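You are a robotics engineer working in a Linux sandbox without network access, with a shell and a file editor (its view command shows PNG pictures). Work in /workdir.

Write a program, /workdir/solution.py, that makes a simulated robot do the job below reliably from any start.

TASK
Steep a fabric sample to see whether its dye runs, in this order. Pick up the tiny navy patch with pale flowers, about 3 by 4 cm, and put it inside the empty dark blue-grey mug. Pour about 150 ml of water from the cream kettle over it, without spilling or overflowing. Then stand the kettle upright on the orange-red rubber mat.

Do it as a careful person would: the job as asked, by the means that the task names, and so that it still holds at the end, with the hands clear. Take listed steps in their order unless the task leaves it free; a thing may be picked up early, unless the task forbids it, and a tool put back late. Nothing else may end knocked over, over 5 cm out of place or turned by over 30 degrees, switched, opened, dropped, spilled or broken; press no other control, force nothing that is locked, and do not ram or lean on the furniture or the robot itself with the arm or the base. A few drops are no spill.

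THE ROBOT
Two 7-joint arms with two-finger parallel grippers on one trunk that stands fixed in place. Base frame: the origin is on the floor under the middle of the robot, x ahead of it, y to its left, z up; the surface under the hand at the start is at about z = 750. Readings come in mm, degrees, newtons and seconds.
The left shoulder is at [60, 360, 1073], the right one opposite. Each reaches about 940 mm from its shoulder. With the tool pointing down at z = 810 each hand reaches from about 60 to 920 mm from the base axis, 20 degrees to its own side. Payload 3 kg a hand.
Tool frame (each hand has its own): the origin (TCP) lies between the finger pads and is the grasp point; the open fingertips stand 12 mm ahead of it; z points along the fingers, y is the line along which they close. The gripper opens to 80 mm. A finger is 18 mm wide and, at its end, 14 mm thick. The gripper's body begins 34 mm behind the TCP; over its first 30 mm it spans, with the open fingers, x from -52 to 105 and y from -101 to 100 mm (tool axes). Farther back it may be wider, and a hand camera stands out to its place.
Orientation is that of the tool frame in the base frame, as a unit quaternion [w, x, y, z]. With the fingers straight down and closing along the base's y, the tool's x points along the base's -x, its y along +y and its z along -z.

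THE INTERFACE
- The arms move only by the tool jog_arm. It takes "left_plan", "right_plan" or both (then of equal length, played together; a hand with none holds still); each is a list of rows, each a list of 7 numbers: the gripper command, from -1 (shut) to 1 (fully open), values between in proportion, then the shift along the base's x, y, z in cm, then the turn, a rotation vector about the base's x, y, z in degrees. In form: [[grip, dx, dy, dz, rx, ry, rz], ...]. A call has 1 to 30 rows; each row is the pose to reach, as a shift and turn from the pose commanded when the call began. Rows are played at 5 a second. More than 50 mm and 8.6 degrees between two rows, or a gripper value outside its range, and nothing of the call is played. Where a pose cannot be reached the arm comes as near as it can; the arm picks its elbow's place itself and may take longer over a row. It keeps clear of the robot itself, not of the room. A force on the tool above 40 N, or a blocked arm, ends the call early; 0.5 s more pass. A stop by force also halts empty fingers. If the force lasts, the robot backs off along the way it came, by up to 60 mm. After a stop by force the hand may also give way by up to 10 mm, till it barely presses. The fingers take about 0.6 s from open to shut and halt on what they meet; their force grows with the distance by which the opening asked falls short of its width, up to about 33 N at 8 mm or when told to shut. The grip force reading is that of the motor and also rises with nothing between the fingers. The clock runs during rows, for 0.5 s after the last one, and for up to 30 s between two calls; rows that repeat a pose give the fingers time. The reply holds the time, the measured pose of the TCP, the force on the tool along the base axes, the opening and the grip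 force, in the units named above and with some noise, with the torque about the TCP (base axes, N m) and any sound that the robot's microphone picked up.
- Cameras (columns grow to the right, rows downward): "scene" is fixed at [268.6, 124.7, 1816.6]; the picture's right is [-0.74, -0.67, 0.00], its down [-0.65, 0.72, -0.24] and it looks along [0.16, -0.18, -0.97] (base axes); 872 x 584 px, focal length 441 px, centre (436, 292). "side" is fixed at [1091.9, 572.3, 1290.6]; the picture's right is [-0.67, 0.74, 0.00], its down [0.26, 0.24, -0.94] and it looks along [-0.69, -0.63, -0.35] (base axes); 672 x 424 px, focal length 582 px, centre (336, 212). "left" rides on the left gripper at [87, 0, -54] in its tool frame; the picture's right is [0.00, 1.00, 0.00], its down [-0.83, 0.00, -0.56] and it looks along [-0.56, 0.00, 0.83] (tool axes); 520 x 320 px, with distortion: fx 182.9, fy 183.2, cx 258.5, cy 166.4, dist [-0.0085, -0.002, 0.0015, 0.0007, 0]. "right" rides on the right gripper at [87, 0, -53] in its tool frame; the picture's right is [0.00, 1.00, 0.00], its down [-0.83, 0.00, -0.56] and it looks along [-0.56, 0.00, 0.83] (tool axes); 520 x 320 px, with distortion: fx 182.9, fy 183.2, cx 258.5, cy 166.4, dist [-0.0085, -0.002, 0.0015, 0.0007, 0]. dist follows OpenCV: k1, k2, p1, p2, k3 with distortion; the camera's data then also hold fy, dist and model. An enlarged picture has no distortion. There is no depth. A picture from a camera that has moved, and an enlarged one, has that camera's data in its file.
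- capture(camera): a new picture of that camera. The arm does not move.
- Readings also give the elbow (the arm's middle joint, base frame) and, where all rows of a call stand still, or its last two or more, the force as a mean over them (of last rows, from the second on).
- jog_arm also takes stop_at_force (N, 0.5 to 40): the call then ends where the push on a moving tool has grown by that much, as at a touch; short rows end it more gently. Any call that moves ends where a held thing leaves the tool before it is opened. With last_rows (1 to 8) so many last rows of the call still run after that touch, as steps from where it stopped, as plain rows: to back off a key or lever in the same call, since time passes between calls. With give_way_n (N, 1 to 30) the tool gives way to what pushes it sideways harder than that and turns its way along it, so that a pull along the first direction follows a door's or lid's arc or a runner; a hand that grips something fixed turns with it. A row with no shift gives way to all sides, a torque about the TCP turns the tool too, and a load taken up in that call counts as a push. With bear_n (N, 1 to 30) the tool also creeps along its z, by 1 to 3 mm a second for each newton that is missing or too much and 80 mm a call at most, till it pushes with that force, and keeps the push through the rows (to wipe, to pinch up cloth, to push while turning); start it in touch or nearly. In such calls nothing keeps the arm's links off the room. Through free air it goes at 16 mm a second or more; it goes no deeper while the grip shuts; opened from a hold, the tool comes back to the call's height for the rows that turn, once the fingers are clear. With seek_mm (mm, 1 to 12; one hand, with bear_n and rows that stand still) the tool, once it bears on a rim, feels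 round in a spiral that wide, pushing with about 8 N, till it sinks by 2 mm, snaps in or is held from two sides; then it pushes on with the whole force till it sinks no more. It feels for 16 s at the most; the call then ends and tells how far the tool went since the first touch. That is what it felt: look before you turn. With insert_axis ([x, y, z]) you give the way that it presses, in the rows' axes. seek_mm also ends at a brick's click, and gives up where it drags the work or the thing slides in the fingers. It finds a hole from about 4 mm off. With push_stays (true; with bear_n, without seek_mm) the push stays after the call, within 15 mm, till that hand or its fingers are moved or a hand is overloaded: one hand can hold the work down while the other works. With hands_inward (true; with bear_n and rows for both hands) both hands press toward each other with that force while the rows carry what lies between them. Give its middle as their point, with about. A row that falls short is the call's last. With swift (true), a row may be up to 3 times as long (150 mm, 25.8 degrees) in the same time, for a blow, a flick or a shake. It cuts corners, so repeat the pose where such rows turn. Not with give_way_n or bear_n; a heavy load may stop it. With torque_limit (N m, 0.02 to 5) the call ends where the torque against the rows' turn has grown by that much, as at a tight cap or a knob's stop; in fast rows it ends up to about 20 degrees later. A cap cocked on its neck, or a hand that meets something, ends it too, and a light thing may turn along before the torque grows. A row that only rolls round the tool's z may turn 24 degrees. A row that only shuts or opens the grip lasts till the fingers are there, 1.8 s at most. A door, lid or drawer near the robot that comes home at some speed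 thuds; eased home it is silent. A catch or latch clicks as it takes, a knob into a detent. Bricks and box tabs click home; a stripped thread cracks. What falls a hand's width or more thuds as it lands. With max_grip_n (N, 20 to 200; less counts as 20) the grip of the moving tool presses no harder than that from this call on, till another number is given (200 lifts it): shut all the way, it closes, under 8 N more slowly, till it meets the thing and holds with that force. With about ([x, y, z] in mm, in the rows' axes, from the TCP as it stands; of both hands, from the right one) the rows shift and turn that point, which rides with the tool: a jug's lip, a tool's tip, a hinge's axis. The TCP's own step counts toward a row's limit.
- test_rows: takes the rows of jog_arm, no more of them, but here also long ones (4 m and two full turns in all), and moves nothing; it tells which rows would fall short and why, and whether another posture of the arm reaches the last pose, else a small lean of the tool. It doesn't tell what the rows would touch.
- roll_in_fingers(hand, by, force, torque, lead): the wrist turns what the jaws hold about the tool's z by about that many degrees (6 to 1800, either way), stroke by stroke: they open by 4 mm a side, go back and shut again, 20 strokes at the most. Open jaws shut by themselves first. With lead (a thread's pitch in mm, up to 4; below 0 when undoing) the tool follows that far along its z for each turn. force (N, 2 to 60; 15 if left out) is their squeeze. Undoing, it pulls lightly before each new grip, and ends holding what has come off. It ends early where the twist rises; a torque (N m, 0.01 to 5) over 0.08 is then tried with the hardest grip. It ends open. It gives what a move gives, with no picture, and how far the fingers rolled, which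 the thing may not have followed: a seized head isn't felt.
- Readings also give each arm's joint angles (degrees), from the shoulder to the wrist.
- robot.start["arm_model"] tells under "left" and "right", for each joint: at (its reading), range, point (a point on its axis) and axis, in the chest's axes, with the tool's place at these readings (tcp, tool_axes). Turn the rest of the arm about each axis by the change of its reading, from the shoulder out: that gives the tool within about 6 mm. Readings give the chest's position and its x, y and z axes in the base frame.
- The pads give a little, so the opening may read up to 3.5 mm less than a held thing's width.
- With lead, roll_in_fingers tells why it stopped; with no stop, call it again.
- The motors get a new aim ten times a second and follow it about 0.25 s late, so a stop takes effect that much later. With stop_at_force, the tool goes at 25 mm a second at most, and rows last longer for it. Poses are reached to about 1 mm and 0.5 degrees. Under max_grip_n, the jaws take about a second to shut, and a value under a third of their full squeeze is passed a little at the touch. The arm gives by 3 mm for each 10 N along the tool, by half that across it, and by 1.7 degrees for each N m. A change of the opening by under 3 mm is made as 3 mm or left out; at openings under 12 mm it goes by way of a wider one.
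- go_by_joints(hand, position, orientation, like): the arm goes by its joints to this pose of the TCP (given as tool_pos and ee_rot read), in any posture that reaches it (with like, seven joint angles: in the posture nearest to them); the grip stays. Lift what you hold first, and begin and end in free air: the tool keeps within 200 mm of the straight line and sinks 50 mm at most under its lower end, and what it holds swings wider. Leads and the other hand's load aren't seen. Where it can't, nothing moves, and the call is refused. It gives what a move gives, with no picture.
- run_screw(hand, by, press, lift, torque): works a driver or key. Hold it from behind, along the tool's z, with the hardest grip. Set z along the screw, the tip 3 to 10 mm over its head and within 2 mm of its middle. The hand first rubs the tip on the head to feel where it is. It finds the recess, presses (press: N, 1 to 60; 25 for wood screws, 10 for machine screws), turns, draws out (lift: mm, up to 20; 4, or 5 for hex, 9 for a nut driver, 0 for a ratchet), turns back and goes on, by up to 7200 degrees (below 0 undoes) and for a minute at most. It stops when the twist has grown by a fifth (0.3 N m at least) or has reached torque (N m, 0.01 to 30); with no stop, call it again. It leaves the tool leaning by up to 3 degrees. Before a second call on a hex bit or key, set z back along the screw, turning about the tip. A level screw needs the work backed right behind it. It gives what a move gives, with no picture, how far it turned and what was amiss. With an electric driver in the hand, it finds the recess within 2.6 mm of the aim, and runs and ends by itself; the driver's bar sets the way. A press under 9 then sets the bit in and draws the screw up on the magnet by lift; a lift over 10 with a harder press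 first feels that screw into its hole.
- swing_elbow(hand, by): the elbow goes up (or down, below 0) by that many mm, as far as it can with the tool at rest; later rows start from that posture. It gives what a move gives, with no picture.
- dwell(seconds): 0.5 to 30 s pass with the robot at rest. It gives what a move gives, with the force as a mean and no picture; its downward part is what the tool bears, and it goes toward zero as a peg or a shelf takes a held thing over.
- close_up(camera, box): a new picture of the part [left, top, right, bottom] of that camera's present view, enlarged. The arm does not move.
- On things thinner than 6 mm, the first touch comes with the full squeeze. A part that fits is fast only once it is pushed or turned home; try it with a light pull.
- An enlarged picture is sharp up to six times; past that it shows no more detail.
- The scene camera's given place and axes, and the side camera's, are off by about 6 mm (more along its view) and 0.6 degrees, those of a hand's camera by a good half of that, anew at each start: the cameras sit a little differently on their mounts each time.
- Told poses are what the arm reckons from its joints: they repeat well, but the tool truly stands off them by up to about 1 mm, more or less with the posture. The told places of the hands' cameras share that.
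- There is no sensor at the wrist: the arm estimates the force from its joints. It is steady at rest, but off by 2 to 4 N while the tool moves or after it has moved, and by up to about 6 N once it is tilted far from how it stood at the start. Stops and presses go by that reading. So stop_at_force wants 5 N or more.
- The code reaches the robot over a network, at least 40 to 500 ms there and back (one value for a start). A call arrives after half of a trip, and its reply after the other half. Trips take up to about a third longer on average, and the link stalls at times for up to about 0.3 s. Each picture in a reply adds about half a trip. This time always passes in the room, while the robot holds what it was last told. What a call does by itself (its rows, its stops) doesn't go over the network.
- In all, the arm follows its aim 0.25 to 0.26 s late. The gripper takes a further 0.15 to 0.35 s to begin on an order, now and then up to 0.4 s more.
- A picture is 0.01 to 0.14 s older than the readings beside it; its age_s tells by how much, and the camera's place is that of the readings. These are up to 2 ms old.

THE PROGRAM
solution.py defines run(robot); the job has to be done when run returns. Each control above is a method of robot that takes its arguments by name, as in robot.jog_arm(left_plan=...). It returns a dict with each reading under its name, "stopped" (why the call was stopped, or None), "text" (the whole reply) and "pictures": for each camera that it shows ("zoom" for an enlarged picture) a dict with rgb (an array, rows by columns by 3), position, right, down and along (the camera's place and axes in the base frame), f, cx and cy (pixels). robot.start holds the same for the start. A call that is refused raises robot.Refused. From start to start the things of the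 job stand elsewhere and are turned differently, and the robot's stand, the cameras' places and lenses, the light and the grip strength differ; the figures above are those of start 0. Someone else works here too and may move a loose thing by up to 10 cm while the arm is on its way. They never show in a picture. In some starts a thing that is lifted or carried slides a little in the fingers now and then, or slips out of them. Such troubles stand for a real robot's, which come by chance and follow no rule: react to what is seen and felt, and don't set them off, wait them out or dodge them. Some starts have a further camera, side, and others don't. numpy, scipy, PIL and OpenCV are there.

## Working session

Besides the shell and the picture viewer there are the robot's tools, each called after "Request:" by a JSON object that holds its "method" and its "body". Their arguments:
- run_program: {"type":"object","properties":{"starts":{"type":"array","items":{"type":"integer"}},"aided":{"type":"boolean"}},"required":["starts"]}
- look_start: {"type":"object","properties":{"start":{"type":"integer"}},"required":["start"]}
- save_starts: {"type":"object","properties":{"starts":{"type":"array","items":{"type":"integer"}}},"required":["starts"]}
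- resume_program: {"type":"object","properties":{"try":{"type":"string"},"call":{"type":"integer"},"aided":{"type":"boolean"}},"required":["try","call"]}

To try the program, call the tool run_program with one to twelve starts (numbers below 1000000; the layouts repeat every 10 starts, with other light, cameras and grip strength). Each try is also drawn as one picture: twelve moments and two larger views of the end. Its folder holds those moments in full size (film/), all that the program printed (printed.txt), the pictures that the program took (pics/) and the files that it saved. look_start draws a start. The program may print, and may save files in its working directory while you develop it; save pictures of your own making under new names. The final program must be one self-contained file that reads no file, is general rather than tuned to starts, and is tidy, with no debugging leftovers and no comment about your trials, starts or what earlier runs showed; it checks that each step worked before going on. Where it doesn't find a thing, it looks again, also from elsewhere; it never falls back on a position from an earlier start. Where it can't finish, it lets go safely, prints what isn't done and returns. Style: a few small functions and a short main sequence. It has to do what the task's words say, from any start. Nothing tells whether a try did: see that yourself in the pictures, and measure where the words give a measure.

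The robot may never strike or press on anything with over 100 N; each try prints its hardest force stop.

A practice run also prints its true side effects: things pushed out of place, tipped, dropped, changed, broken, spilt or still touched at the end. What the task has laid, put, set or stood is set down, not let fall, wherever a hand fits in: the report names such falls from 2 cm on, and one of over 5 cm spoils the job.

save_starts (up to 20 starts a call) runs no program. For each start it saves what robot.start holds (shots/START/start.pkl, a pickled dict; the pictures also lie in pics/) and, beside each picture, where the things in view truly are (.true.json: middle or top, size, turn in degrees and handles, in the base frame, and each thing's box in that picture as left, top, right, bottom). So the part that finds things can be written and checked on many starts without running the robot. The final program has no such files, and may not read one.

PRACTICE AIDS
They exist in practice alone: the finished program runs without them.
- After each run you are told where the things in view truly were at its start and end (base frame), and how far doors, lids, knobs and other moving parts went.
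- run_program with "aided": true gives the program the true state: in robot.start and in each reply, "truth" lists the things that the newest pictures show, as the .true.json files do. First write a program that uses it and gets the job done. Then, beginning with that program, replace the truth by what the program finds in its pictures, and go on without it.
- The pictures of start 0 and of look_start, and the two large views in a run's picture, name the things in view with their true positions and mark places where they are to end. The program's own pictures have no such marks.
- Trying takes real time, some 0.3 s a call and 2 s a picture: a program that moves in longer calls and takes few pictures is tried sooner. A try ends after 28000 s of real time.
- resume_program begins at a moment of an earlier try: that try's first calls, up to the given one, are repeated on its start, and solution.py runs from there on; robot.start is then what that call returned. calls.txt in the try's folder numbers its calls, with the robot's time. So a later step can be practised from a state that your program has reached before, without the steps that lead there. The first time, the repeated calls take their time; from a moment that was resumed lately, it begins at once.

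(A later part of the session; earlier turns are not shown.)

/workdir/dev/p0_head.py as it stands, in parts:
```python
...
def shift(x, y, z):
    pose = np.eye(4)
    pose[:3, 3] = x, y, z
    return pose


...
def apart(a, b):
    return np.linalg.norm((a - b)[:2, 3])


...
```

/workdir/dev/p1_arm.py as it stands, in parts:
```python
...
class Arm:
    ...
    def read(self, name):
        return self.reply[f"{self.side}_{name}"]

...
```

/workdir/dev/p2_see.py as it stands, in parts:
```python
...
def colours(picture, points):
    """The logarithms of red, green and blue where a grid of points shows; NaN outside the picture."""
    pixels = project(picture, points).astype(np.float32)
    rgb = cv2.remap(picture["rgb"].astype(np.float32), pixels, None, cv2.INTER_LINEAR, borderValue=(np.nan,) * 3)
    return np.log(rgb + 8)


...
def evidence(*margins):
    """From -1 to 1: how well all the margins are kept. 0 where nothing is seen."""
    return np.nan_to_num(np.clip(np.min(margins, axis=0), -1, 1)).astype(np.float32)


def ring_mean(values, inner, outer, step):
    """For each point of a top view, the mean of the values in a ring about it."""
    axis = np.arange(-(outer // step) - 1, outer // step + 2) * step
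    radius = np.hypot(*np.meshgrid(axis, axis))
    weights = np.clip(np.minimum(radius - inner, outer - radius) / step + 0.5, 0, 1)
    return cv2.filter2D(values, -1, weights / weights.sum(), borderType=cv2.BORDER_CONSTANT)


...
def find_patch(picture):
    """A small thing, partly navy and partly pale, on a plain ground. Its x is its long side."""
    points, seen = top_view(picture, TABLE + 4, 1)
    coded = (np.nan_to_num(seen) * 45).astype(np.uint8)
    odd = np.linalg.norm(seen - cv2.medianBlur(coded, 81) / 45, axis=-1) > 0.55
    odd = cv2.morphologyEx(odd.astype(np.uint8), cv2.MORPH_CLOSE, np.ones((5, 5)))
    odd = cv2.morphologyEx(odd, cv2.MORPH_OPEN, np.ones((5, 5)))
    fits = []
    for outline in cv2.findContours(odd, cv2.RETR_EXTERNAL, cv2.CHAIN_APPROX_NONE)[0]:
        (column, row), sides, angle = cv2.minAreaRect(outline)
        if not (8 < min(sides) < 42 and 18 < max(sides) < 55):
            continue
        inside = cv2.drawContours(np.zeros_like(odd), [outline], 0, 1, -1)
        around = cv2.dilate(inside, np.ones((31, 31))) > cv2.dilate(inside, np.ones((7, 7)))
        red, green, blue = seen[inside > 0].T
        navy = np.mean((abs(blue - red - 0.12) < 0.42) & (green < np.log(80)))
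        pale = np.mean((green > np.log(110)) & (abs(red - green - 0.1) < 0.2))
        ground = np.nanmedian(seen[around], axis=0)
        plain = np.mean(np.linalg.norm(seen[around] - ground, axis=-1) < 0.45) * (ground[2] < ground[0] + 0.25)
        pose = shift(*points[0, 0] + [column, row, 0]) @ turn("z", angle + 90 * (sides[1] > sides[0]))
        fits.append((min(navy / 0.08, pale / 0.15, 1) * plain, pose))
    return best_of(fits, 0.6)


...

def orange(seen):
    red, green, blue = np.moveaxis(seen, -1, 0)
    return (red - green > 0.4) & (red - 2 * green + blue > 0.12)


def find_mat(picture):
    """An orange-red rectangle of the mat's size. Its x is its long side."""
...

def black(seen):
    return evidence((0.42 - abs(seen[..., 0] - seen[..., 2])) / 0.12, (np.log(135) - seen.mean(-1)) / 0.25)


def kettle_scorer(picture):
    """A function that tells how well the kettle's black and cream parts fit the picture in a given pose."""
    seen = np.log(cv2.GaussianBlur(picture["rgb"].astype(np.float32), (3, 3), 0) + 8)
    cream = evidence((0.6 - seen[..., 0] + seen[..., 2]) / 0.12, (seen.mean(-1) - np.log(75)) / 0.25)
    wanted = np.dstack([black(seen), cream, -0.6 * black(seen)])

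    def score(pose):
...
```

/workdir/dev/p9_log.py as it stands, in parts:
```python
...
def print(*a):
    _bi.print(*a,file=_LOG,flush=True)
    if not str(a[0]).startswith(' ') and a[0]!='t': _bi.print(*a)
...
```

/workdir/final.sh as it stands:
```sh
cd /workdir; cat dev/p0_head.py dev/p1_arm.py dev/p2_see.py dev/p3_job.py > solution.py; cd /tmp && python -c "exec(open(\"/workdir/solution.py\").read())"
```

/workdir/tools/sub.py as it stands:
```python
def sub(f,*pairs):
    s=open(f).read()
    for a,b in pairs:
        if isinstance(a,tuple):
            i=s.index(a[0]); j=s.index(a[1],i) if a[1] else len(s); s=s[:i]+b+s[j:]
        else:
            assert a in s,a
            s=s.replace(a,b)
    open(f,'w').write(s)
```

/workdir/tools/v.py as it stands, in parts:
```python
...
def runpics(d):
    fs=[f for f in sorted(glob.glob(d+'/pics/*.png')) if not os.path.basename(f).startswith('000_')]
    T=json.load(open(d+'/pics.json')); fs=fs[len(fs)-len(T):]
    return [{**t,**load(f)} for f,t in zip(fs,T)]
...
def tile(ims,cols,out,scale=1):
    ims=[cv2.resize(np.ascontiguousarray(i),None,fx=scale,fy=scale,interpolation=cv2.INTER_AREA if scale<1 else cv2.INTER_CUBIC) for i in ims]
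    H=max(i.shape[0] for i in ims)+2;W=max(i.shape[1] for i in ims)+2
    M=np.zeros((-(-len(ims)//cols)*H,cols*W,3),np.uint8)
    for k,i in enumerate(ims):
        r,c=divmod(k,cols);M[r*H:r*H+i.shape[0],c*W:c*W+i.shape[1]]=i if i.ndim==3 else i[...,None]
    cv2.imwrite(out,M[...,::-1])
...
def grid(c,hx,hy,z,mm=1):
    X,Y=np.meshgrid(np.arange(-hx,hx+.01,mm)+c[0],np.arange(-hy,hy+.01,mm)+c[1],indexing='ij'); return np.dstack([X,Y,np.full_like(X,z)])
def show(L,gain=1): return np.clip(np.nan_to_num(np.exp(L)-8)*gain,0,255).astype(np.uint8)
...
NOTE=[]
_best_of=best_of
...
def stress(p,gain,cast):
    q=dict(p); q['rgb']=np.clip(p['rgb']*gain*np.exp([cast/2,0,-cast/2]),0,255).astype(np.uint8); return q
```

```bash
cd /workdir; cat > /tmp/a.py <<'EOF'
exec(open('/workdir/tools/v.py').read())
FITS=[]
def best_of(fits,least):
    FITS[:]=sorted(fits,key=lambda f:-f[0]); return _best_of(fits,least)
ims=[]
for d in sorted(glob.glob('/workdir/runs/028_*')+glob.glob('/workdir/runs/012_*')):
    n=0
    for p in runpics(d):
        if p['cam']=='scene' and n==0 or 'pick_patch' in p['who']:
            n+=1; find_patch(p)
            for s,pose in FITS[1:]:
                if s>0.45:
                    print(d[-6:],p['cam'],p['who'][-14:],round(float(s),2),pose[:2,3].round())
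                    ims.append(show(colours(p,grid(pose[:2,3],50,50,754,0.5)[::-1,::-1].copy())))
tile(ims,7,'view/a.png')
EOF
OMP_NUM_THREADS=1 python /tmp/a.py
```

```text
tart45 right mug>pick_patch 0.45 [848. 105.]
rt4393 scene guesses>survey 0.94 [485. 421.]
rt4393 scene guesses>survey 0.5 [370. 425.]
t88737 right mug>pick_patch 0.49 [868. -66.]
```

View /workdir/view/a.png

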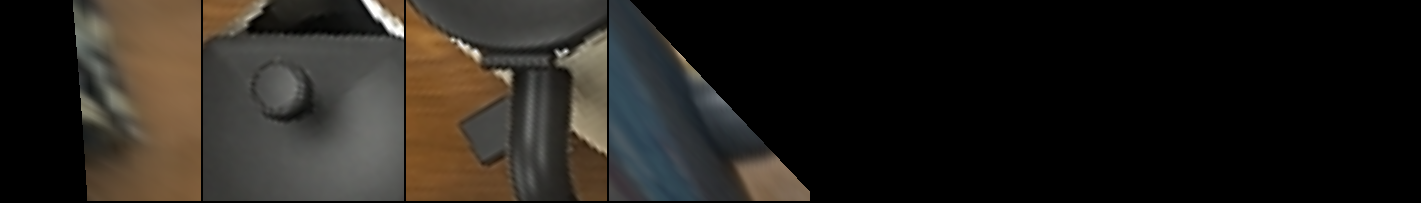

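```bash
cd /workdir; cat > /tmp/ed.py <<'EOF'
exec(open('/workdir/tools/sub.py').read())
sub('dev/p2_see.py',
(('        plain = np.mean(np.linalg.norm(seen[around]','        pose = shift(*points[0, 0] + [column'),'''        if black(ground) > 0 or ground[2] > ground[0] + 0.25:  # part of the kettle, or of a blue pattern
            continue
        plain = np.mean(np.linalg.norm(seen[around] - ground, axis=-1) < 0.45)
'''),
('''def black(seen):
    return evidence((0.42 - abs(seen[..., 0] - seen[..., 2])) / 0.12, (np.log(135) - seen.mean(-1)) / 0.25)


''',''),
('''def orange(seen):
    red, green, blue = np.moveaxis(seen, -1, 0)
    return (red - green > 0.4) & (red - 2 * green + blue > 0.12)


''',''),
('''def ring_mean(''','''def black(seen):
    return evidence((0.42 - abs(seen[..., 0] - seen[..., 2])) / 0.12, (np.log(135) - seen.mean(-1)) / 0.25)


def orange(seen):
    red, green, blue = np.moveaxis(seen, -1, 0)
    return (red - green > 0.4) & (red - 2 * green + blue > 0.12)


def ring_mean('''))
EOF
python /tmp/ed.py; sh final.sh; cat > /tmp/a.py <<'EOF'
exec(open('/workdir/tools/v.py').read())
from multiprocessing import Pool
P=[]
for d in sorted(glob.glob('/workdir/runs/028_*')+glob.glob('/workdir/runs/015_*')):
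    n=0
    for p in runpics(d):
        if p['cam']=='scene' and n==0 or 'pick_patch' in p['who']: n+=1; p['d']=d[-6:]; P.append(p)
def job(i):
    p=P[i]; out=[]
    for g,c in ((1,0),(0.78,0.13),(0.78,-0.13),(1.25,0.13),(1.25,-0.13)):
        f=find_patch(stress(p,g,c)); out.append((f,(NOTE[-1]+[0,0])[:2]))
    bad=[k for k,(f,s) in enumerate(out) if f is None or apart(f,out[0][0])>10]
    return p['d'],p['cam'],p['who'][-10:],bad,min(s[0] for f,s in out),max(s[1] for f,s in out)
with Pool(2) as pool: R=pool.map(job,range(len(P)))
print(len(R)); [print(r) for r in R if r[3] or r[4]<0.8 or r[5]>0.6]
import re
off={}
for f in glob.glob('/workdir/runs/028_*/log.txt')+glob.glob('/workdir/runs/012_*/log.txt'):
    L=open(f).read().split('\n'); k=0
    for a,b in zip(L,L[1:]):
        m=re.match(r'\s*stands (\S+) \[(.*)\]',b)
        if m:
            x,y,t=map(float,m[2].split()); site=a.split()[4].split('>')[-2]
            if site=='take_kettle': site+=str(k); k+=1
            off.setdefault(site,[]).append((round(np.hypot(x,y+100*np.sin(np.radians(t)))),float(m[1])))
for k,v in off.items(): print(k,sorted(o for o,s in v)[-6:],sorted(s for o,s in v)[:3])
EOF
OMP_NUM_THREADS=1 python /tmp/a.py 2>&1 | grep -v Warn
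```

```text
72
('tart21', 'scene', 'ses>survey', [], 1.0, 0.65)
('tart22', 'right', 'pick_patch', [], 1.0, 0.72)
('tart23', 'right', 'ocate>look', [3], 0.48, 0.0)
('tart23', 'right', 'pick_patch', [1, 2], 0.33, 0.33)
('tart26', 'right', 'ocate>look', [], 1.0, 0.89)
('tart26', 'right', 'pick_patch', [], 0.74, 0.0)
('rt2171', 'scene', 'ses>survey', [], 1.0, 0.85)
turn_kettle [7, 8, 8, 9, 10, 13] [0.75, 0.76, 0.76]
take_kettle0 [7, 8, 9, 11, 11, 13] [0.75, 0.76, 0.78]
take_kettle1 [9, 10, 11, 12, 14, 18] [0.69, 0.72, 0.75]
take_kettle2 [6, 7, 8, 8, 11, 15] [0.69, 0.74, 0.77]
stand_kettle_on_mat [9, 11, 12, 13, 15, 15] [0.78, 0.79, 0.79]
take_kettle3 [3] [0.83]
take_kettle4 [3] [0.82]
take_kettle5 [2] [0.81]
```

```bash
cd /workdir && sh final.sh && wc -l solution.py && cat solution.py
```

```text
747 solution.py
"""Steep a fabric patch: patch into the mug, 150 ml of water over it, kettle onto the mat.

Lengths are in mm and angles in degrees; poses are 4x4 matrices in the base frame.
The right arm does the work. The left one lends its camera and may turn the kettle.
"""
from itertools import pairwise, product, takewhile

import cv2
import numpy as np
from scipy.ndimage import uniform_filter1d
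from scipy.optimize import minimize
from scipy.spatial.transform import Rotation

WANTED_ML = 150.0
TABLE = 750.0
CLEAR = TABLE + 300  # a hand at this height passes over the kettle
CARRY = TABLE + 320  # the hand's height with the kettle, whose foot then passes over the pen cup
WORK_X, WORK_Y = (170, 980), (-520, 620)  # what the arms reach of the table
MAT_TOP, MAT_SIZE = TABLE + 6, (240, 120)
RIM, RIM_OUTER, RIM_INNER = TABLE + 102, 40.8, 36.3  # the mug, a cone inside
MUG_DEPTH, MUG_FLOOR = 96.0, 24.9
CAMERA, CAMERA_PITCH = np.array([87.0, 0, -53.5]), 34.3  # a hand's camera in its tool frame
FINGERTIPS = 12  # how far they stand ahead of the TCP
WRIST_RANGE = (-185, 109)  # the last joint's, less a margin


class Unfinished(Exception):
    """A step that could not be done."""


def require(condition, otherwise):
    if not condition:
        raise Unfinished(otherwise)


# ---------------------------------------------------------------- geometry

def shift(x, y, z):
    pose = np.eye(4)
    pose[:3, 3] = x, y, z
    return pose


def turn(axis, angle):
    pose = np.eye(4)
    pose[:3, :3] = Rotation.from_euler(axis, angle, degrees=True).as_matrix()
    return pose


def raised(pose, z):
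    return shift(0, 0, max(0, z - pose[2, 3])) @ pose


def carry(pose, points):
    return np.asarray(points, float) @ pose[:3, :3].T + pose[:3, 3]


def bearing(vector):
    return np.degrees(np.arctan2(vector[1], vector[0]))


def wrap(angle, low=-180):
    return (angle - low) % 360 + low


def apart(a, b):
    return np.linalg.norm((a - b)[:2, 3])


def gap(a, b):
    """The shift and the rotation vector that lead from pose a to pose b."""
    return b[:3, 3] - a[:3, 3], Rotation.from_matrix(b[:3, :3] @ a[:3, :3].T).as_rotvec(degrees=True)


def blend(a, b, share):
    move, spin = gap(a, b)
    pose = shift(*(a[:3, 3] + share * move))
    pose[:3, :3] = Rotation.from_rotvec(share * spin, degrees=True).as_matrix() @ a[:3, :3]
    return pose


def circle(radius, z=0.0, start=0, end=360, count=24):
    angles = np.radians(np.linspace(start, end, count, endpoint=False))
    return np.column_stack([radius * np.cos(angles), radius * np.sin(angles), np.full(count, z)])


def downward(point, yaw, lean=0.0):
    """Fingers down, the camera on the side that yaw names, the fingers leaning toward that side."""
    return shift(*point) @ turn("z", yaw) @ turn("y", -lean) @ turn("x", 180)


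def viewpoint(distance, slant, yaw, lean):
    """The hand's pose whose camera looks at the origin from above, or at a slant along x."""
    return turn("y", -slant) @ downward((0, 0, distance), yaw, lean) @ shift(*-CAMERA)


# The kettle's frame stands in the middle of its foot, with x toward the handle.
# It is drawn from convex parts, in one channel each for black, for cream and for the air beside the handle.
BLACK, CREAM, AIR = (255, 0, 0), (0, 255, 0), (0, 0, 255)
BALL = np.vstack([circle(np.cos(a), np.sin(a), count=10) for a in np.radians([-70, -35, 0, 35, 70])])
BARS = list(pairwise([(66, 0, 184), (98, 0, 184), (115, 0, 176), (122, 0, 158),
                      (122, 0, 72), (115, 0, 55), (98, 0, 47), (78, 0, 47)]))
HALO = [(AIR, np.vstack([20 * BALL + a, 20 * BALL + b])) for a, b in BARS[:3]]
HANDLE = [(BLACK, np.vstack([11.5 * BALL + a, 11.5 * BALL + b])) for a, b in BARS]
BODY = [(BLACK, np.vstack([circle(78, 0), circle(78, 17)])), (CREAM, np.vstack([circle(76, 17), circle(60, 192)]))]
LID = [(BLACK, np.vstack([circle(60, 197), circle(60, 201), circle(35, 208), (-78, -5, 196), (-78, 5, 196)])),
       (BLACK, np.vstack([circle(12, 222), circle(10, 229), circle(5, 208)]) - [18, 0, 0])]
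SPOUT, TOP_BAR = np.array([-82.0, 0, 196]), (84, 0, 184)
HOOK = downward((100, 0, 148), 180, 90)  # the hand, level, its fingertips shut behind the handle
HOOK_POSTURE = [-18, 57, 63, 126, 113, 39, -6]
HOOK_YAWS = (-105, -60)  # the ways the handle may point for the right arm to hook it


# ---------------------------------------------------------------- the arms

class Arm:
    """One arm, with the pose and the opening that it was last told."""

    def __init__(self, robot, side):
        self.robot, self.side, self.reply = robot, side, robot.start
        self.sign = 1 if side == "right" else -1  # the left arm mirrors the right one
        self.shoulder = np.array(robot.start["arm_model"][side]["point"][0]) + robot.start["chest position"]
        self.goal, self.opening = self.pose(), 80.0

    def read(self, name):
        return self.reply[f"{self.side}_{name}"]

    def pose(self):
        pose = shift(*self.read("tool_pos"))
        pose[:3, :3] = Rotation.from_quat(np.roll(self.read("ee_rot"), -1)).as_matrix()
        return pose

    def outward(self, pose):
        return bearing(pose[:3, 3] - self.shoulder)

    def wrist(self, pose):
        """About how the last joint stands when the hand points down in this pose."""
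        return wrap(self.sign * (180 - bearing(pose[:, 0]) + self.outward(pose)), np.mean(WRIST_RANGE) - 180)

    def plan(self, poses):
        gaps = [gap(self.goal, pose) for pose in poses]
        rows = [[self.opening / 40 - 1, *map(float, [*move / 10, *spin])] for move, spin in gaps]
        return {f"{self.side}_plan": rows}

    def reaches(self, *poses):
        return "short" not in self.robot.test_rows(**self.plan(poses))["text"]

    def follow(self, *poses, step=40, twist=7, **options):
        """Moves through the poses, by step and twist a row at most; tells whether it arrived."""
        rows = []
        for a, b in pairwise((self.goal, *poses)):
            move, spin = map(np.linalg.norm, gap(a, b))
            count = int(np.ceil(max(move / step, spin / twist, 1) - 1e-6))
            rows += [blend(a, b, (k + 1) / count) for k in range(count)]
        for first in range(0, len(rows), 24):
            part = rows[first:first + 24]
            self.reply = self.robot.jog_arm(**self.plan(part), **options)
            move, spin = map(np.linalg.norm, gap(part[-1], self.pose()))
            if self.reply["stopped"] or move > 8 or spin > 4:
                self.goal = self.pose()
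                return False
            self.goal = part[-1]
        return True

    def go(self, *poses, **options):
        require(self.follow(*poses, **options), self.reply["stopped"] or f"the {self.side} arm fell short")

    def grip(self, opening):
        self.opening = float(opening)
        self.follow(*[self.goal] * 3)
        return self.read("grip_width")

    def pinches(self):
        """Whether the fingers are shut with something thin between them."""
        return self.opening == 0 and 1 < self.read("grip_width") < 15

    def rise(self, z):
        if self.goal[2, 3] < z - 5:
            self.follow(raised(self.goal, z), step=30)

    def swing(self, pose, posture=None):
        """Goes by the joints, elbow up unless a posture is given; tells whether the arm can."""
        posture = posture or [self.sign * self.outward(pose), 0, 0, 115, 0, 70, self.wrist(pose)]
        quaternion = np.roll(Rotation.from_matrix(pose[:3, :3]).as_quat(), 1)
        try:
            self.reply = self.robot.go_by_joints(hand=self.side, position=pose[:3, 3].tolist(),
                                                 orientation=quaternion.tolist(), like=list(map(float, posture)))
        except self.robot.Refused:
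            return False
        self.goal = self.pose() if self.reply["stopped"] else pose
        require(not self.reply["stopped"], self.reply["stopped"])
        return True

    def travel(self, pose):
        """Goes to a pose, over what stands on the table; tells whether the arm can."""
        if np.allclose(pose, self.goal, atol=0.01):
            return True
        heights = [TABLE + 170]
        if apart(pose, self.goal) > 150:
            heights.insert(0, CLEAR)
        self.rise(heights[0])
        if not any(self.swing(raised(pose, z)) for z in heights):
            return False
        return np.allclose(pose, self.goal) or self.reaches(pose) and self.follow(pose)

    def park(self):
        """Goes high up to its own side, fingers down."""
        self.travel(downward((380, self.shoulder[1] - self.sign * 180, TABLE + 450), 180))

    def look_down(self, spot, distance):
        """Puts the camera that far over a spot, at a slant if the arm is too short; tells whether it can."""
        over = shift(*spot[:3, 3]) @ turn("z", self.outward(spot))
        return any(self.travel(over @ viewpoint(distance, slant, self.sign * yaw, 25))
                   for slant in (0, 15, 30) for yaw in (300, 240))

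    def picture(self, centre=None, radius=None):
        """A picture from the hand's camera; with a radius, an enlarged one of that much about the centre."""
        if radius is None:
            return self.robot.capture(camera=self.side)["pictures"][self.side]
        camera = dict(self.robot.start["pictures"][self.side])
        view = self.pose() @ shift(*CAMERA) @ turn("y", -CAMERA_PITCH)
        camera.update(position=view[:3, 3], right=view[:3, 1], down=-view[:3, 0], along=view[:3, 2])
        half = max(27, radius * camera["f"] / ((centre[:3, 3] - view[:3, 3]) @ view[:3, 2]))
        size = np.array(camera["rgb"].shape[1::-1])
        half = np.minimum(half * size / size[1], size / 2)
        middle = np.clip(project(camera, centre[:3, 3]), half, size - half)
        box = np.concatenate([middle - half, middle + half]).astype(int).tolist()
        return self.robot.close_up(camera=self.side, box=box)["pictures"]["zoom"]


# ---------------------------------------------------------------- pictures

def project(picture, points):
    offset = np.asarray(points, float) - picture["position"]
    depth = np.maximum(offset @ picture["along"], 1)
    x, y = offset @ picture["right"] / depth, offset @ picture["down"] / depth
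    k1, k2, p1, p2, k3 = picture.get("dist", (0,) * 5)
    r = np.minimum(x * x + y * y, 4)
    radial = 1 + r * (k1 + r * (k2 + r * k3))
    x, y = x * radial + 2 * p1 * x * y + p2 * (r + 2 * x * x), y * radial + p1 * (r + 2 * y * y) + 2 * p2 * x * y
    return np.stack([picture["cx"] + picture["f"] * x, picture["cy"] + picture.get("fy", picture["f"]) * y], -1)


def colours(picture, points):
    """The logarithms of red, green and blue where a grid of points shows; NaN outside the picture."""
    pixels = project(picture, points).astype(np.float32)
    rgb = cv2.remap(picture["rgb"].astype(np.float32), pixels, None, cv2.INTER_LINEAR, borderValue=(np.nan,) * 3)
    return np.log(rgb + 8)


def top_view(picture, z, step):
    """A grid of points over the table at the height z, and their colours."""
    x, y = np.meshgrid(np.arange(*WORK_X, step), np.arange(*WORK_Y, step))
    points = np.dstack([x, y, np.full(x.shape, z)])
    return points, colours(picture, points)


def evidence(*margins):
    """From -1 to 1: how well all the margins are kept. 0 where nothing is seen."""
    return np.nan_to_num(np.clip(np.min(margins, axis=0), -1, 1)).astype(np.float32)


def black(seen):
    return evidence((0.42 - abs(seen[..., 0] - seen[..., 2])) / 0.12, (np.log(135) - seen.mean(-1)) / 0.25)


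def orange(seen):
    red, green, blue = np.moveaxis(seen, -1, 0)
    return (red - green > 0.4) & (red - 2 * green + blue > 0.12)


def ring_mean(values, inner, outer, step):
    """For each point of a top view, the mean of the values in a ring about it."""
    axis = np.arange(-(outer // step) - 1, outer // step + 2) * step
    radius = np.hypot(*np.meshgrid(axis, axis))
    weights = np.clip(np.minimum(radius - inner, outer - radius) / step + 0.5, 0, 1)
    return cv2.filter2D(values, -1, weights / weights.sum(), borderType=cv2.BORDER_CONSTANT)


def peaks(points, scores, least):
    """The score and the place of the three highest separate maxima in a top view."""
    tops = (scores >= cv2.dilate(scores, np.ones((25, 25)))) & (scores > least)
    return [(scores[tops][k], shift(*points[tops][k])) for k in np.argsort(-scores[tops])[:3]]


def refine(score, pose, steps):
    """Shifts and turns a pose in its own axes, in those of the six ways that have a step, to its best score."""
    ways = np.diag(steps)[np.nonzero(steps)]

    def moved(amounts):
        change = amounts @ ways
        return pose @ shift(*change[:3]) @ turn("xyz", change[3:])
    simplex = np.vstack([np.zeros(len(ways)), np.eye(len(ways))])
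    best = minimize(lambda amounts: -score(moved(amounts)), simplex[0], method="Nelder-Mead",
                    options=dict(initial_simplex=simplex, xatol=0.03, fatol=0.01))
    return -best.fun, moved(best.x)


def best_of(fits, least):
    score, pose = max(fits, key=lambda fit: fit[0], default=(-np.inf, None))
    return pose if score >= least else None


def onto_height(picture, pose, z):
    """Slides a pose along the line of sight to the height z."""
    sight = pose[:3, 3] - picture["position"]
    return shift(*sight * (z - pose[2, 3]) / sight[2]) @ pose


# ---------------------------------------------------------------- the things

def find_patch(picture):
    """A small thing, partly navy and partly pale, on a plain ground. Its x is its long side."""
    points, seen = top_view(picture, TABLE + 4, 1)
    coded = (np.nan_to_num(seen) * 45).astype(np.uint8)
    odd = np.linalg.norm(seen - cv2.medianBlur(coded, 81) / 45, axis=-1) > 0.55
    odd = cv2.morphologyEx(odd.astype(np.uint8), cv2.MORPH_CLOSE, np.ones((5, 5)))
    odd = cv2.morphologyEx(odd, cv2.MORPH_OPEN, np.ones((5, 5)))
    fits = []
    for outline in cv2.findContours(odd, cv2.RETR_EXTERNAL, cv2.CHAIN_APPROX_NONE)[0]:
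        (column, row), sides, angle = cv2.minAreaRect(outline)
        if not (8 < min(sides) < 42 and 18 < max(sides) < 55):
            continue
        inside = cv2.drawContours(np.zeros_like(odd), [outline], 0, 1, -1)
        around = cv2.dilate(inside, np.ones((31, 31))) > cv2.dilate(inside, np.ones((7, 7)))
        red, green, blue = seen[inside > 0].T
        navy = np.mean((abs(blue - red - 0.12) < 0.42) & (green < np.log(80)))
        pale = np.mean((green > np.log(110)) & (abs(red - green - 0.1) < 0.2))
        ground = np.nanmedian(seen[around], axis=0)
        if black(ground) > 0 or ground[2] > ground[0] + 0.25:  # part of the kettle, or of a blue pattern
            continue
        plain = np.mean(np.linalg.norm(seen[around] - ground, axis=-1) < 0.45)
        pose = shift(*points[0, 0] + [column, row, 0]) @ turn("z", angle + 90 * (sides[1] > sides[0]))
        fits.append((min(navy / 0.08, pale / 0.15, 1) * plain, pose))
    return best_of(fits, 0.6)


def fit_rim(picture, guess):
    """The score and the pose of a pale ring as large as the mug's rim, near a guess."""
< truncated lines 342-412 >
...s it, which has to be where the mug was seen."""
    score, rim = fit_rim(picture, mug)
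    require(score > 0.4 and apart(onto_height(picture, rim, RIM), mug) < 8, "the mug is no longer where it was")
    return rim


def holds_cloth(picture, mug):
    """Whether something of another colour than its floor lies in the mug."""
    rim = rim_of(picture, mug)
    seen = colours(picture, carry(rim, [circle(r, 6 - MUG_DEPTH, count=60) for r in range(6, 25)]))
    light, warm = seen.mean(-1), seen[..., 0] - seen[..., 2]
    return np.mean((light < np.median(light) - 0.6) | (abs(warm - np.median(warm)) > 0.18)) > 0.03


def water_in(picture, mug):
    """The ml in the mug below the line where its far wall turns bluer; none if there is no such line."""
    rim = rim_of(picture, mug)
    depths, far = np.arange(5, MUG_DEPTH, 0.5), bearing(rim[:3, 3] - picture["position"])
    radii = np.interp(depths, [0, MUG_DEPTH], [RIM_INNER, MUG_FLOOR])
    seen = colours(picture, carry(rim, [circle(r, -z, far - 50, far + 50, 60) for r, z in zip(radii, depths)]))
    tint = uniform_filter1d(np.median(seen[..., 2] - seen[..., 0], axis=1), 5)
    wet = np.logical_or.accumulate(tint > np.minimum.accumulate(tint) + 0.08)
    return np.sum(np.pi * radii[wet] ** 2 * 0.5) / 1000


# ---------------------------------------------------------------- looking

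class Bench:
    """Both arms, the one that looked last, where each thing was last seen, and whether the kettle is held."""

    FINDERS = {"patch": (find_patch, 330, 140), "mug": (find_mug, 230),  # with the distance and radius of the look
               "kettle": (find_kettle, 480), "mat": (find_mat, 450)}

    def __init__(self, robot):
        self.robot, self.right, self.left = robot, Arm(robot, "right"), Arm(robot, "left")
        self.eye, self.seen, self.kettle_held = self.right, {}, False

    def free_arms(self):
        return [self.left] if self.kettle_held else [self.right, self.left]

    def use(self, arm):
        """Gets the other arm out of this one's way, unless it holds the kettle."""
        for other in self.free_arms():
            if other is not arm:
                other.park()
        return arm

    def look(self, find, spot, distance, radius=None):
        """What the nearer free hand finds from above a spot. It stays well above a kettle that is held."""
        self.eye = self.use(min(self.free_arms(), key=lambda arm: abs(arm.shoulder[1] - spot[1, 3] + 80)))
        there = self.eye.look_down(spot, 620 if self.kettle_held else distance)
        return find(self.eye.picture(spot, radius)) if there else None

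    def survey(self):
        """Notes where the scene camera sees what is still missing, with the free arms out of its view."""
        self.use(None)
        picture = self.robot.capture(camera="scene")["pictures"]["scene"]
        for name, (find, *_) in self.FINDERS.items():
            if self.seen.get(name) is None:
                self.seen[name] = find(picture)

    def guesses(self, name, find):
        yield self.seen.pop(name, None)
        self.survey()
        yield self.seen.pop(name, None)
        for x, y in product((400, 650), (-250, 0, 300)):
            yield self.look(find, shift(x, y, TABLE), 450)

    def locate(self, name):
        """Follows one guess after another, till the thing is seen right below a hand."""
        find, *view = self.FINDERS[name]
        for guess in self.guesses(name, find):
            for _ in range(3):
                pose = None if guess is None else self.look(find, guess, *view)
                if pose is not None and apart(pose, guess) < 45:
                    self.seen[name] = pose
                    return pose
                guess = pose
        raise Unfinished(f"the {name} was not found")


def kettle_stands(arm, kettle):
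    """Whether the hand's camera sees the kettle about in this pose."""
    score, pose = refine(kettle_scorer(arm.picture()), kettle, [5, 5, 0, 0, 0, 3])
    return score > 0.45 and apart(pose @ HOOK, kettle @ HOOK) < 24 and abs(gap(pose, kettle)[1][2]) < 12


# ---------------------------------------------------------------- the patch

def pick_patch(bench):
    """Pinches the patch across its short side; beside the mug, with the hand's flat side toward the mug."""
    patch, mug, arm = bench.locate("patch"), bench.seen["mug"], bench.use(bench.right)
    require(apart(patch, mug) > 95, "the patch lies too near the mug")
    yaws = [bearing(gap(mug, patch)[0])] if apart(patch, mug) < 190 else bearing(patch[:, 0]) + np.array([0, 180])
    grasp = min((downward(patch[:3, 3], yaw) for yaw in yaws), key=lambda pose: abs(arm.wrist(pose) + 40))
    arm.grip(50)
    require(arm.travel(shift(0, 0, 65) @ grasp), "the patch is out of reach")
    now = find_patch(arm.picture())
    require(now is not None and apart(now, patch) < 25, "the patch is no longer where it was")
    touch = shift(*gap(patch, now)[0][:2], TABLE + FINGERTIPS - grasp[2, 3]) @ grasp
    arm.go(shift(0, 0, 12) @ touch, step=20)
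    for clearance in (1.5, -4):  # just clear of the table; if that misses, on it
        arm.grip(50)
        arm.follow(shift(0, 0, clearance) @ touch, step=0.6, stop_at_force=5)
        if arm.grip(0) > 1:
            break
    arm.rise(TABLE + 70)
    require(arm.pinches(), "the fingers did not get the patch")


def hover_over_mug(bench):
    """Brings the fingers over the mug, upright if the arm is long enough; gives how deep they may go in."""
    mug = bench.seen["mug"]
    for _ in range(4):
        arm = bench.use(bench.right)
        over = shift(*mug[:3, 3] + [0, 0, 70]) @ turn("z", arm.outward(mug))
        depth = next((depth for lean, depth in ((0, 24), (12, 14), (24, 6))
                      if arm.travel(over @ turn("y", -lean) @ downward((0, 0, 0), 280))), None)
        require(depth, "the mug is out of reach")
        require(arm.pinches(), "the patch has slipped out of the fingers")
        now = find_mug(arm.picture())
        if now is not None and apart(now, mug) < 12:
            arm.go(shift(*gap(mug, now)[0]) @ shift(0, 0, -50) @ arm.goal)
            return depth
        mug = bench.locate("mug")
    raise Unfinished("the mug does not stay in its place")


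def drop_in_mug(bench):
    """Puts the fingers into the mug and opens them bit by bit, as the way out gives them room."""
    arm, depth = bench.right, hover_over_mug(bench)
    at_rim = shift(0, 0, RIM - arm.goal[2, 3]) @ arm.goal
    arm.go(shift(0, 0, -depth) @ at_rim, step=5, stop_at_force=8)
    for z, opening in ((-depth, 12), (-depth / 2, 22), (12, 38)):
        arm.go(shift(0, 0, z) @ at_rim, step=10)
        arm.grip(opening)
    arm.rise(RIM + 70)


def patch_in_mug(bench):
    mug = bench.locate("mug")
    return holds_cloth(bench.eye.picture(mug, 55), mug)


def put_patch_in_mug(bench):
    if not patch_in_mug(bench):
        pick_patch(bench)
        drop_in_mug(bench)
        require(patch_in_mug(bench), "the patch is not in the mug")


def lay_patch_back(bench):
    arm, place = bench.right, bench.seen["patch"][:3, 3]
    if arm.travel(downward(place + [0, 0, 65], bearing(arm.goal[:, 0]))):
        arm.follow(shift(0, 0, -55) @ arm.goal, step=5, stop_at_force=8)
        arm.grip(50)


# ---------------------------------------------------------------- the kettle

def turn_kettle(bench, kettle):
    """Turns the kettle where it stands, by the top of its handle, as far toward HOOK_YAWS as a hand can."""
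    angle = wrap(np.mean(HOOK_YAWS) - bearing(kettle[:, 0]))
    angles, strokes = np.linspace(0, angle, 3 + int(abs(angle) // 10)), []
    for (yaw, lean), arm in product(((0, 0), (180, 22)), (bench.left, bench.right)):
        arc = [kettle @ turn("z", step) @ downward(TOP_BAR, yaw, lean) for step in angles]
        strokes.append((arm, list(takewhile(lambda pose: WRIST_RANGE[0] < arm.wrist(pose) < WRIST_RANGE[1], arc))))
    for arm, arc in sorted(strokes, key=lambda stroke: -len(stroke[1])):
        if len(arc) > 2 and bench.use(arm).travel(raised(arc[0], CLEAR)):
            while len(arc) > 2 and not arm.reaches(*arc, raised(arc[-1], CLEAR)):
                del arc[-2:]
            if len(arc) > 2:
                break
    else:
        raise Unfinished("no hand can turn the kettle")
    arm.grip(80)
    if kettle_stands(arm, kettle):
        arm.go(shift(0, 0, 45) @ arc[0])
        arm.go(arc[0], step=5, stop_at_force=10)
        if 15 < arm.grip(0) < 30:
            arm.follow(*[shift(0, 0, 2) @ pose for pose in arc], twist=5)
        arm.grip(80)
        arm.rise(CLEAR)


def face_kettle(bench):
    """Finds the kettle and has its handle point the way that the right hand comes from."""
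    for _ in range(6):
        kettle = bench.locate("kettle")
        if HOOK_YAWS[0] < bearing(kettle[:, 0]) < HOOK_YAWS[1]:
            return kettle
        turn_kettle(bench, kettle)
    raise Unfinished("the kettle's handle does not face the hand")


def take_kettle(bench):
    """Hooks the handle from behind and lifts the kettle over the things on the table."""
    if bench.kettle_held:
        return
    kettle, arm = face_kettle(bench), bench.use(bench.right)
    arm.grip(80)
    arm.rise(CLEAR)
    require(arm.swing(kettle @ shift(90, 0, 160) @ HOOK, HOOK_POSTURE), "the kettle is out of reach")
    for before in (shift(90, 0, 160), shift(60, 0, 0)):
        arm.go(kettle @ before @ HOOK)
        require(kettle_stands(arm, kettle), "the kettle is no longer where it was")
    bench.kettle_held = True
    for depth in (0, 7, 14):
        arm.grip(80)
        arm.follow(kettle @ shift(-depth, 0, 0) @ HOOK, step=5, stop_at_force=8)
        if arm.grip(0) < 3:
            break
    else:
        raise Unfinished("the fingers did not shut behind the handle")
    bench.seen["kettle"], unloaded = arm.goal @ np.linalg.inv(HOOK), arm.read("wrist_force")[2]
    arm.go(shift(0, 0, 30) @ arm.goal, step=5)
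    require(unloaded - arm.read("wrist_force")[2] > 4, "the kettle did not come along")
    require(kettle_stands(arm, arm.goal @ np.linalg.inv(HOOK)), "the kettle hangs askew")
    arm.go(raised(arm.goal, CARRY), step=20)


def carry_kettle(arm, place):
    """Brings the kettle just above a place, over the things on the table."""
    if apart(arm.goal, place @ HOOK) > 30:
        arm.go(raised(arm.goal, CARRY), raised(place @ HOOK, CARRY), step=25, twist=4)
    arm.go(shift(0, 0, 15) @ place @ HOOK, step=20)


def set_kettle_down(bench, place):
    """Lowers the kettle onto a place, lets go and draws the hand back."""
    arm = bench.right
    carry_kettle(arm, place)
    arm.follow(shift(0, 0, -2) @ place @ HOOK, step=2)
    arm.grip(80)
    bench.seen["kettle"], bench.kettle_held = place, False
    arm.follow(arm.goal @ shift(0, 0, -70), step=20)


def stand_kettle_on_mat(bench):
    take_kettle(bench)
    hold_by_mug(bench.right, bench.seen["mug"])  # there it does not hide the mat
    mat = bench.locate("mat")
    place = shift(*mat[:3, 3]) @ turn("z", HOOK_YAWS[1] - 5)
    carry_kettle(bench.right, place)
    require(mat_lies(bench.left.picture(), mat), "the mat is no longer where it was")
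    set_kettle_down(bench, place)
    require(kettle_stands(bench.right, place) and mat_lies(bench.left.picture(), mat), "the kettle is not on the mat")


# ---------------------------------------------------------------- the water

def pouring(mug, tilt):
    """The hand's pose that holds the kettle at a tilt, its spout as low over the mug as its body allows."""
    height = np.interp(tilt, [0, 15, 30, 45, 55, 62], [240, 215, 120, 68, 42, 30])
    sag = np.interp(tilt, [35, 70], [0, 7])
    spout = shift(*mug[:3, 3]) @ turn("z", HOOK_YAWS[0]) @ shift(17, 0, height)
    return spout @ turn("y", -tilt) @ shift(*-SPOUT) @ HOOK @ turn("y", -sag)


def hold_by_mug(arm, mug):
    arm.go(raised(pouring(mug, 0), CARRY), step=20, twist=4)


def watch_mug(bench, mug):
    """Brings the kettle to the mug and the left camera across from it; gives the aim, and the mug as seen there."""
    for _ in range(3):
        hold_by_mug(bench.right, mug)
        across = shift(*mug[:3, 3]) @ turn("z", -55) @ viewpoint(300, 28, 0, CAMERA_PITCH)
        bench.left.rise(CLEAR)
        require(bench.left.swing(across, [10, 30, 20, 120, 110, 60, 0]), "the left camera cannot get to the mug")
        now = find_mug(bench.left.picture())
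        require(now is not None, "the mug is no longer where it was")
        if apart(now, mug) < 14:
            return blend(mug, now, 0.5), now
        bench.seen["mug"] = mug = now
        bench.left.park()
    raise Unfinished("the mug does not stay in its place")


def pour_water(bench):
    """Tilts the kettle just enough to keep a thin stream going, till the mug holds what is wanted."""
    mug = bench.locate("mug")
    take_kettle(bench)
    aim, mug = watch_mug(bench, mug)
    arm, tilt, amounts = bench.right, 44, []
    arm.go(*[pouring(aim, step) for step in np.linspace(0, tilt, 9)], step=15, twist=3)
    try:
        while tilt < 95 and len(amounts) < 150:
            amounts.append(water_in(bench.left.picture(mug, 55), mug))
            require(max(amounts[-3:]) > max(amounts) - 50, "the water's line does not show any more")
            missing, gain = WANTED_ML - amounts[-1], np.ptp(amounts[-3:]) / 2
            if missing < gain + 2:
                arm.go(pouring(aim, tilt - 10), twist=5)
                bench.robot.dwell(seconds=2)
                settled = water_in(bench.left.picture(mug, 55), mug)
                if settled > WANTED_ML - 8:
                    print(f"The mug holds about {settled:.0f} ml.")
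                    return
                arm.go(pouring(aim, tilt), twist=2)
            elif gain < 5:
                tilt += np.clip(missing / 40, 0.4, 1) if max(amounts) else 2
                arm.go(pouring(aim, tilt))
        raise Unfinished("the kettle gives no more water")
    finally:
        arm.go(*[pouring(aim, step) for step in np.linspace(tilt - 10, 0, 13)], step=15, twist=3)


# ---------------------------------------------------------------- the job

def let_go(bench):
    """Puts back what is still held, and takes the hands away."""
    bench.left.park()
    if bench.kettle_held:
        set_kettle_down(bench, bench.seen["kettle"])
    elif bench.right.pinches():
        lay_patch_back(bench)
    bench.right.park()


def attempt(step, bench):
    try:
        step(bench)
        return True
    except (Unfinished, bench.robot.Refused) as trouble:
        print(f"{step.__name__}: {trouble}")
        return False


def run(robot):
    bench, steps = Bench(robot), [put_patch_in_mug, pour_water, stand_kettle_on_mat]
    for _ in range(7):
        while steps and attempt(steps[0], bench):
            steps.pop(0)
        attempt(let_go, bench)
        if not steps:
            print("Done.")
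            return
    print("Not done:", ", ".join(step.__name__.replace("_", " ") for step in steps))
```

```bash
cd /workdir && sed -n 338,416p solution.py
```

```text
def fit_rim(picture, guess):
    """The score and the pose of a pale ring as large as the mug's rim, near a guess."""
    rings = np.array([circle(edge + side, count=90) for edge in (RIM_INNER, RIM_OUTER) for side in (-1.2, 1.2)])

    def score(pose):
        wall, inner, outer, beyond = colours(picture, carry(pose, rings)).min(-1)
        return np.nansum(np.tanh(4 * (inner - wall)) + np.tanh(2 * (outer - beyond))) / 180
    return refine(score, guess, [2, 2, 6, 0, 0, 0])


def find_mug(picture):
    """A pale ring at the height of the mug's rim, with an even, pale wall inside."""
    points, seen = top_view(picture, RIM, 1.5)
    light = np.nan_to_num(seen.min(-1) - np.log(100))
    wall, rim, beyond = ([ring_mean(light, r + d - 2, r + d + 2, 1.5) for d in (-2.5, 0, 2.5)] for r in (31, 38.5, 46))
    rings = np.minimum(np.subtract(rim, wall), np.subtract(rim, beyond) / 2).max(axis=0)
    fits = [fit_rim(picture, guess) for _, guess in peaks(points, rings, 0.1)]
    leeway = 15 + 0.04 * (picture["position"][2] - RIM)
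    mug = best_of([(score, pose) for score, pose in fits if abs(pose[2, 3] - RIM) < leeway], 0.45)
    return None if mug is None else onto_height(picture, mug, RIM)


def find_mat(picture):
    """An orange-red rectangle of the mat's size. Its x is its long side."""
    points, seen = top_view(picture, MAT_TOP, 2)
    mask = cv2.morphologyEx(cv2.medianBlur(orange(seen).astype(np.uint8), 5), cv2.MORPH_OPEN, np.ones((15, 15)))
    fits = []
    for outline in cv2.findContours(mask, cv2.RETR_EXTERNAL, cv2.CHAIN_APPROX_NONE)[0]:
        middle, sides, angle = cv2.minAreaRect(2 * outline)
        if np.allclose(sorted(sides, reverse=True), MAT_SIZE, atol=18):
            pose = shift(*points[0, 0] + [*middle, 0]) @ turn("z", angle + 90 * (sides[1] > sides[0]))
            fits.append((cv2.contourArea(2 * outline) / np.prod(sides), pose))
    return best_of(fits, 0.6)


def mat_lies(picture, mat):
    """Whether the mat's corners show in this pose; one may be hidden."""
    corners = [circle(4, count=8) + [x * 108, y * 48, 0] for x, y in product((-1, 1), repeat=2)]
    shown = orange(colours(picture, carry(mat, corners))).mean(axis=1)
    return np.sum(shown > 0.5) >= 3


def kettle_scorer(picture):
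    """A function that tells how well the kettle's black and cream parts fit the picture in a given pose."""
    seen = np.log(cv2.GaussianBlur(picture["rgb"].astype(np.float32), (3, 3), 0) + 8)
    cream = evidence((0.6 - seen[..., 0] + seen[..., 2]) / 0.12, (seen.mean(-1) - np.log(75)) / 0.25)
    wanted = np.dstack([black(seen), cream, -0.6 * black(seen)])

    def score(pose):
        behind = carry(np.linalg.inv(pose), picture["position"])[0] > 0
        drawn = np.zeros(wanted.shape, np.uint8)
        for colour, corners in HALO + (BODY + HANDLE if behind else HANDLE + BODY) + LID:
            hull = cv2.convexHull((16 * project(picture, carry(pose, corners))).clip(-1e5, 1e5).astype(np.int32))
            cv2.fillConvexPoly(drawn, hull, colour, cv2.LINE_AA, 4)
        return np.vdot(drawn, wanted) / max(1, drawn.sum())
    return score


def find_kettle(picture):
    """A black disc at the height of the lid, about which the whole kettle fits."""
    points, seen = top_view(picture, TABLE + 203, 3)
    discs = ring_mean(black(seen), 0, 56, 3) - ring_mean(black(seen), 66, 85, 3)
    score, fits = kettle_scorer(picture), []
    for disc, lid in peaks(points, discs, 0.9):
        guess = max((lid @ shift(0, 0, -203) @ turn("z", yaw) for yaw in range(0, 360, 8)), key=score)
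        fit, pose = refine(score, guess, [4, 4, 0, 0, 0, 4])
        if apart(pose, guess) < 30:
            fits.append((disc + fit, pose))
    return best_of(fits, 1.75)


def rim_of(picture, mug):
    """The rim as this picture shows it, which has to be where the mug was seen."""
    score, rim = fit_rim(picture, mug)
    require(score > 0.4 and apart(onto_height(picture, rim, RIM), mug) < 8, "the mug is no longer where it was")
    return rim


def holds_cloth(picture, mug):
```

```bash
cd /workdir && cat final.sh tools/ends.py; ls; python -m pyflakes solution.py 2>&1 | head
```

```text
cd /workdir; cat dev/p0_head.py dev/p1_arm.py dev/p2_see.py dev/p3_job.py > solution.py; cd /tmp && python -c "exec(open(\"/workdir/solution.py\").read())"
exec(open('/workdir/tools/v.py').read())
import sys
ims=[];ims2=[]
for d in sorted(glob.glob('/workdir/runs/%s_*'%sys.argv[1])):
    fs=sorted(glob.glob(d+'/pics/*.png'),key=lambda f:int(os.path.basename(f).split('_')[0]))
    z=[f for f in fs if 'zoom' in f][-1]; ims.append(cv2.resize(load(z)['rgb'][:,100:420],(260,260),interpolation=cv2.INTER_AREA))
    l=load([f for f in fs if 'left' in f][-1]); ims2.append(cv2.resize(l['rgb'][60:240,170:350],(260,260),interpolation=cv2.INTER_CUBIC))
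n=(len(ims)+1)//2
tile(ims+ims2,n,'view/a.png')
build.sh
dev
dev_011
final.sh
log.txt
pics
runs
shots
solution.py
start0
tools
trouble.sh
view
python3.13: No module named pyflakes
```

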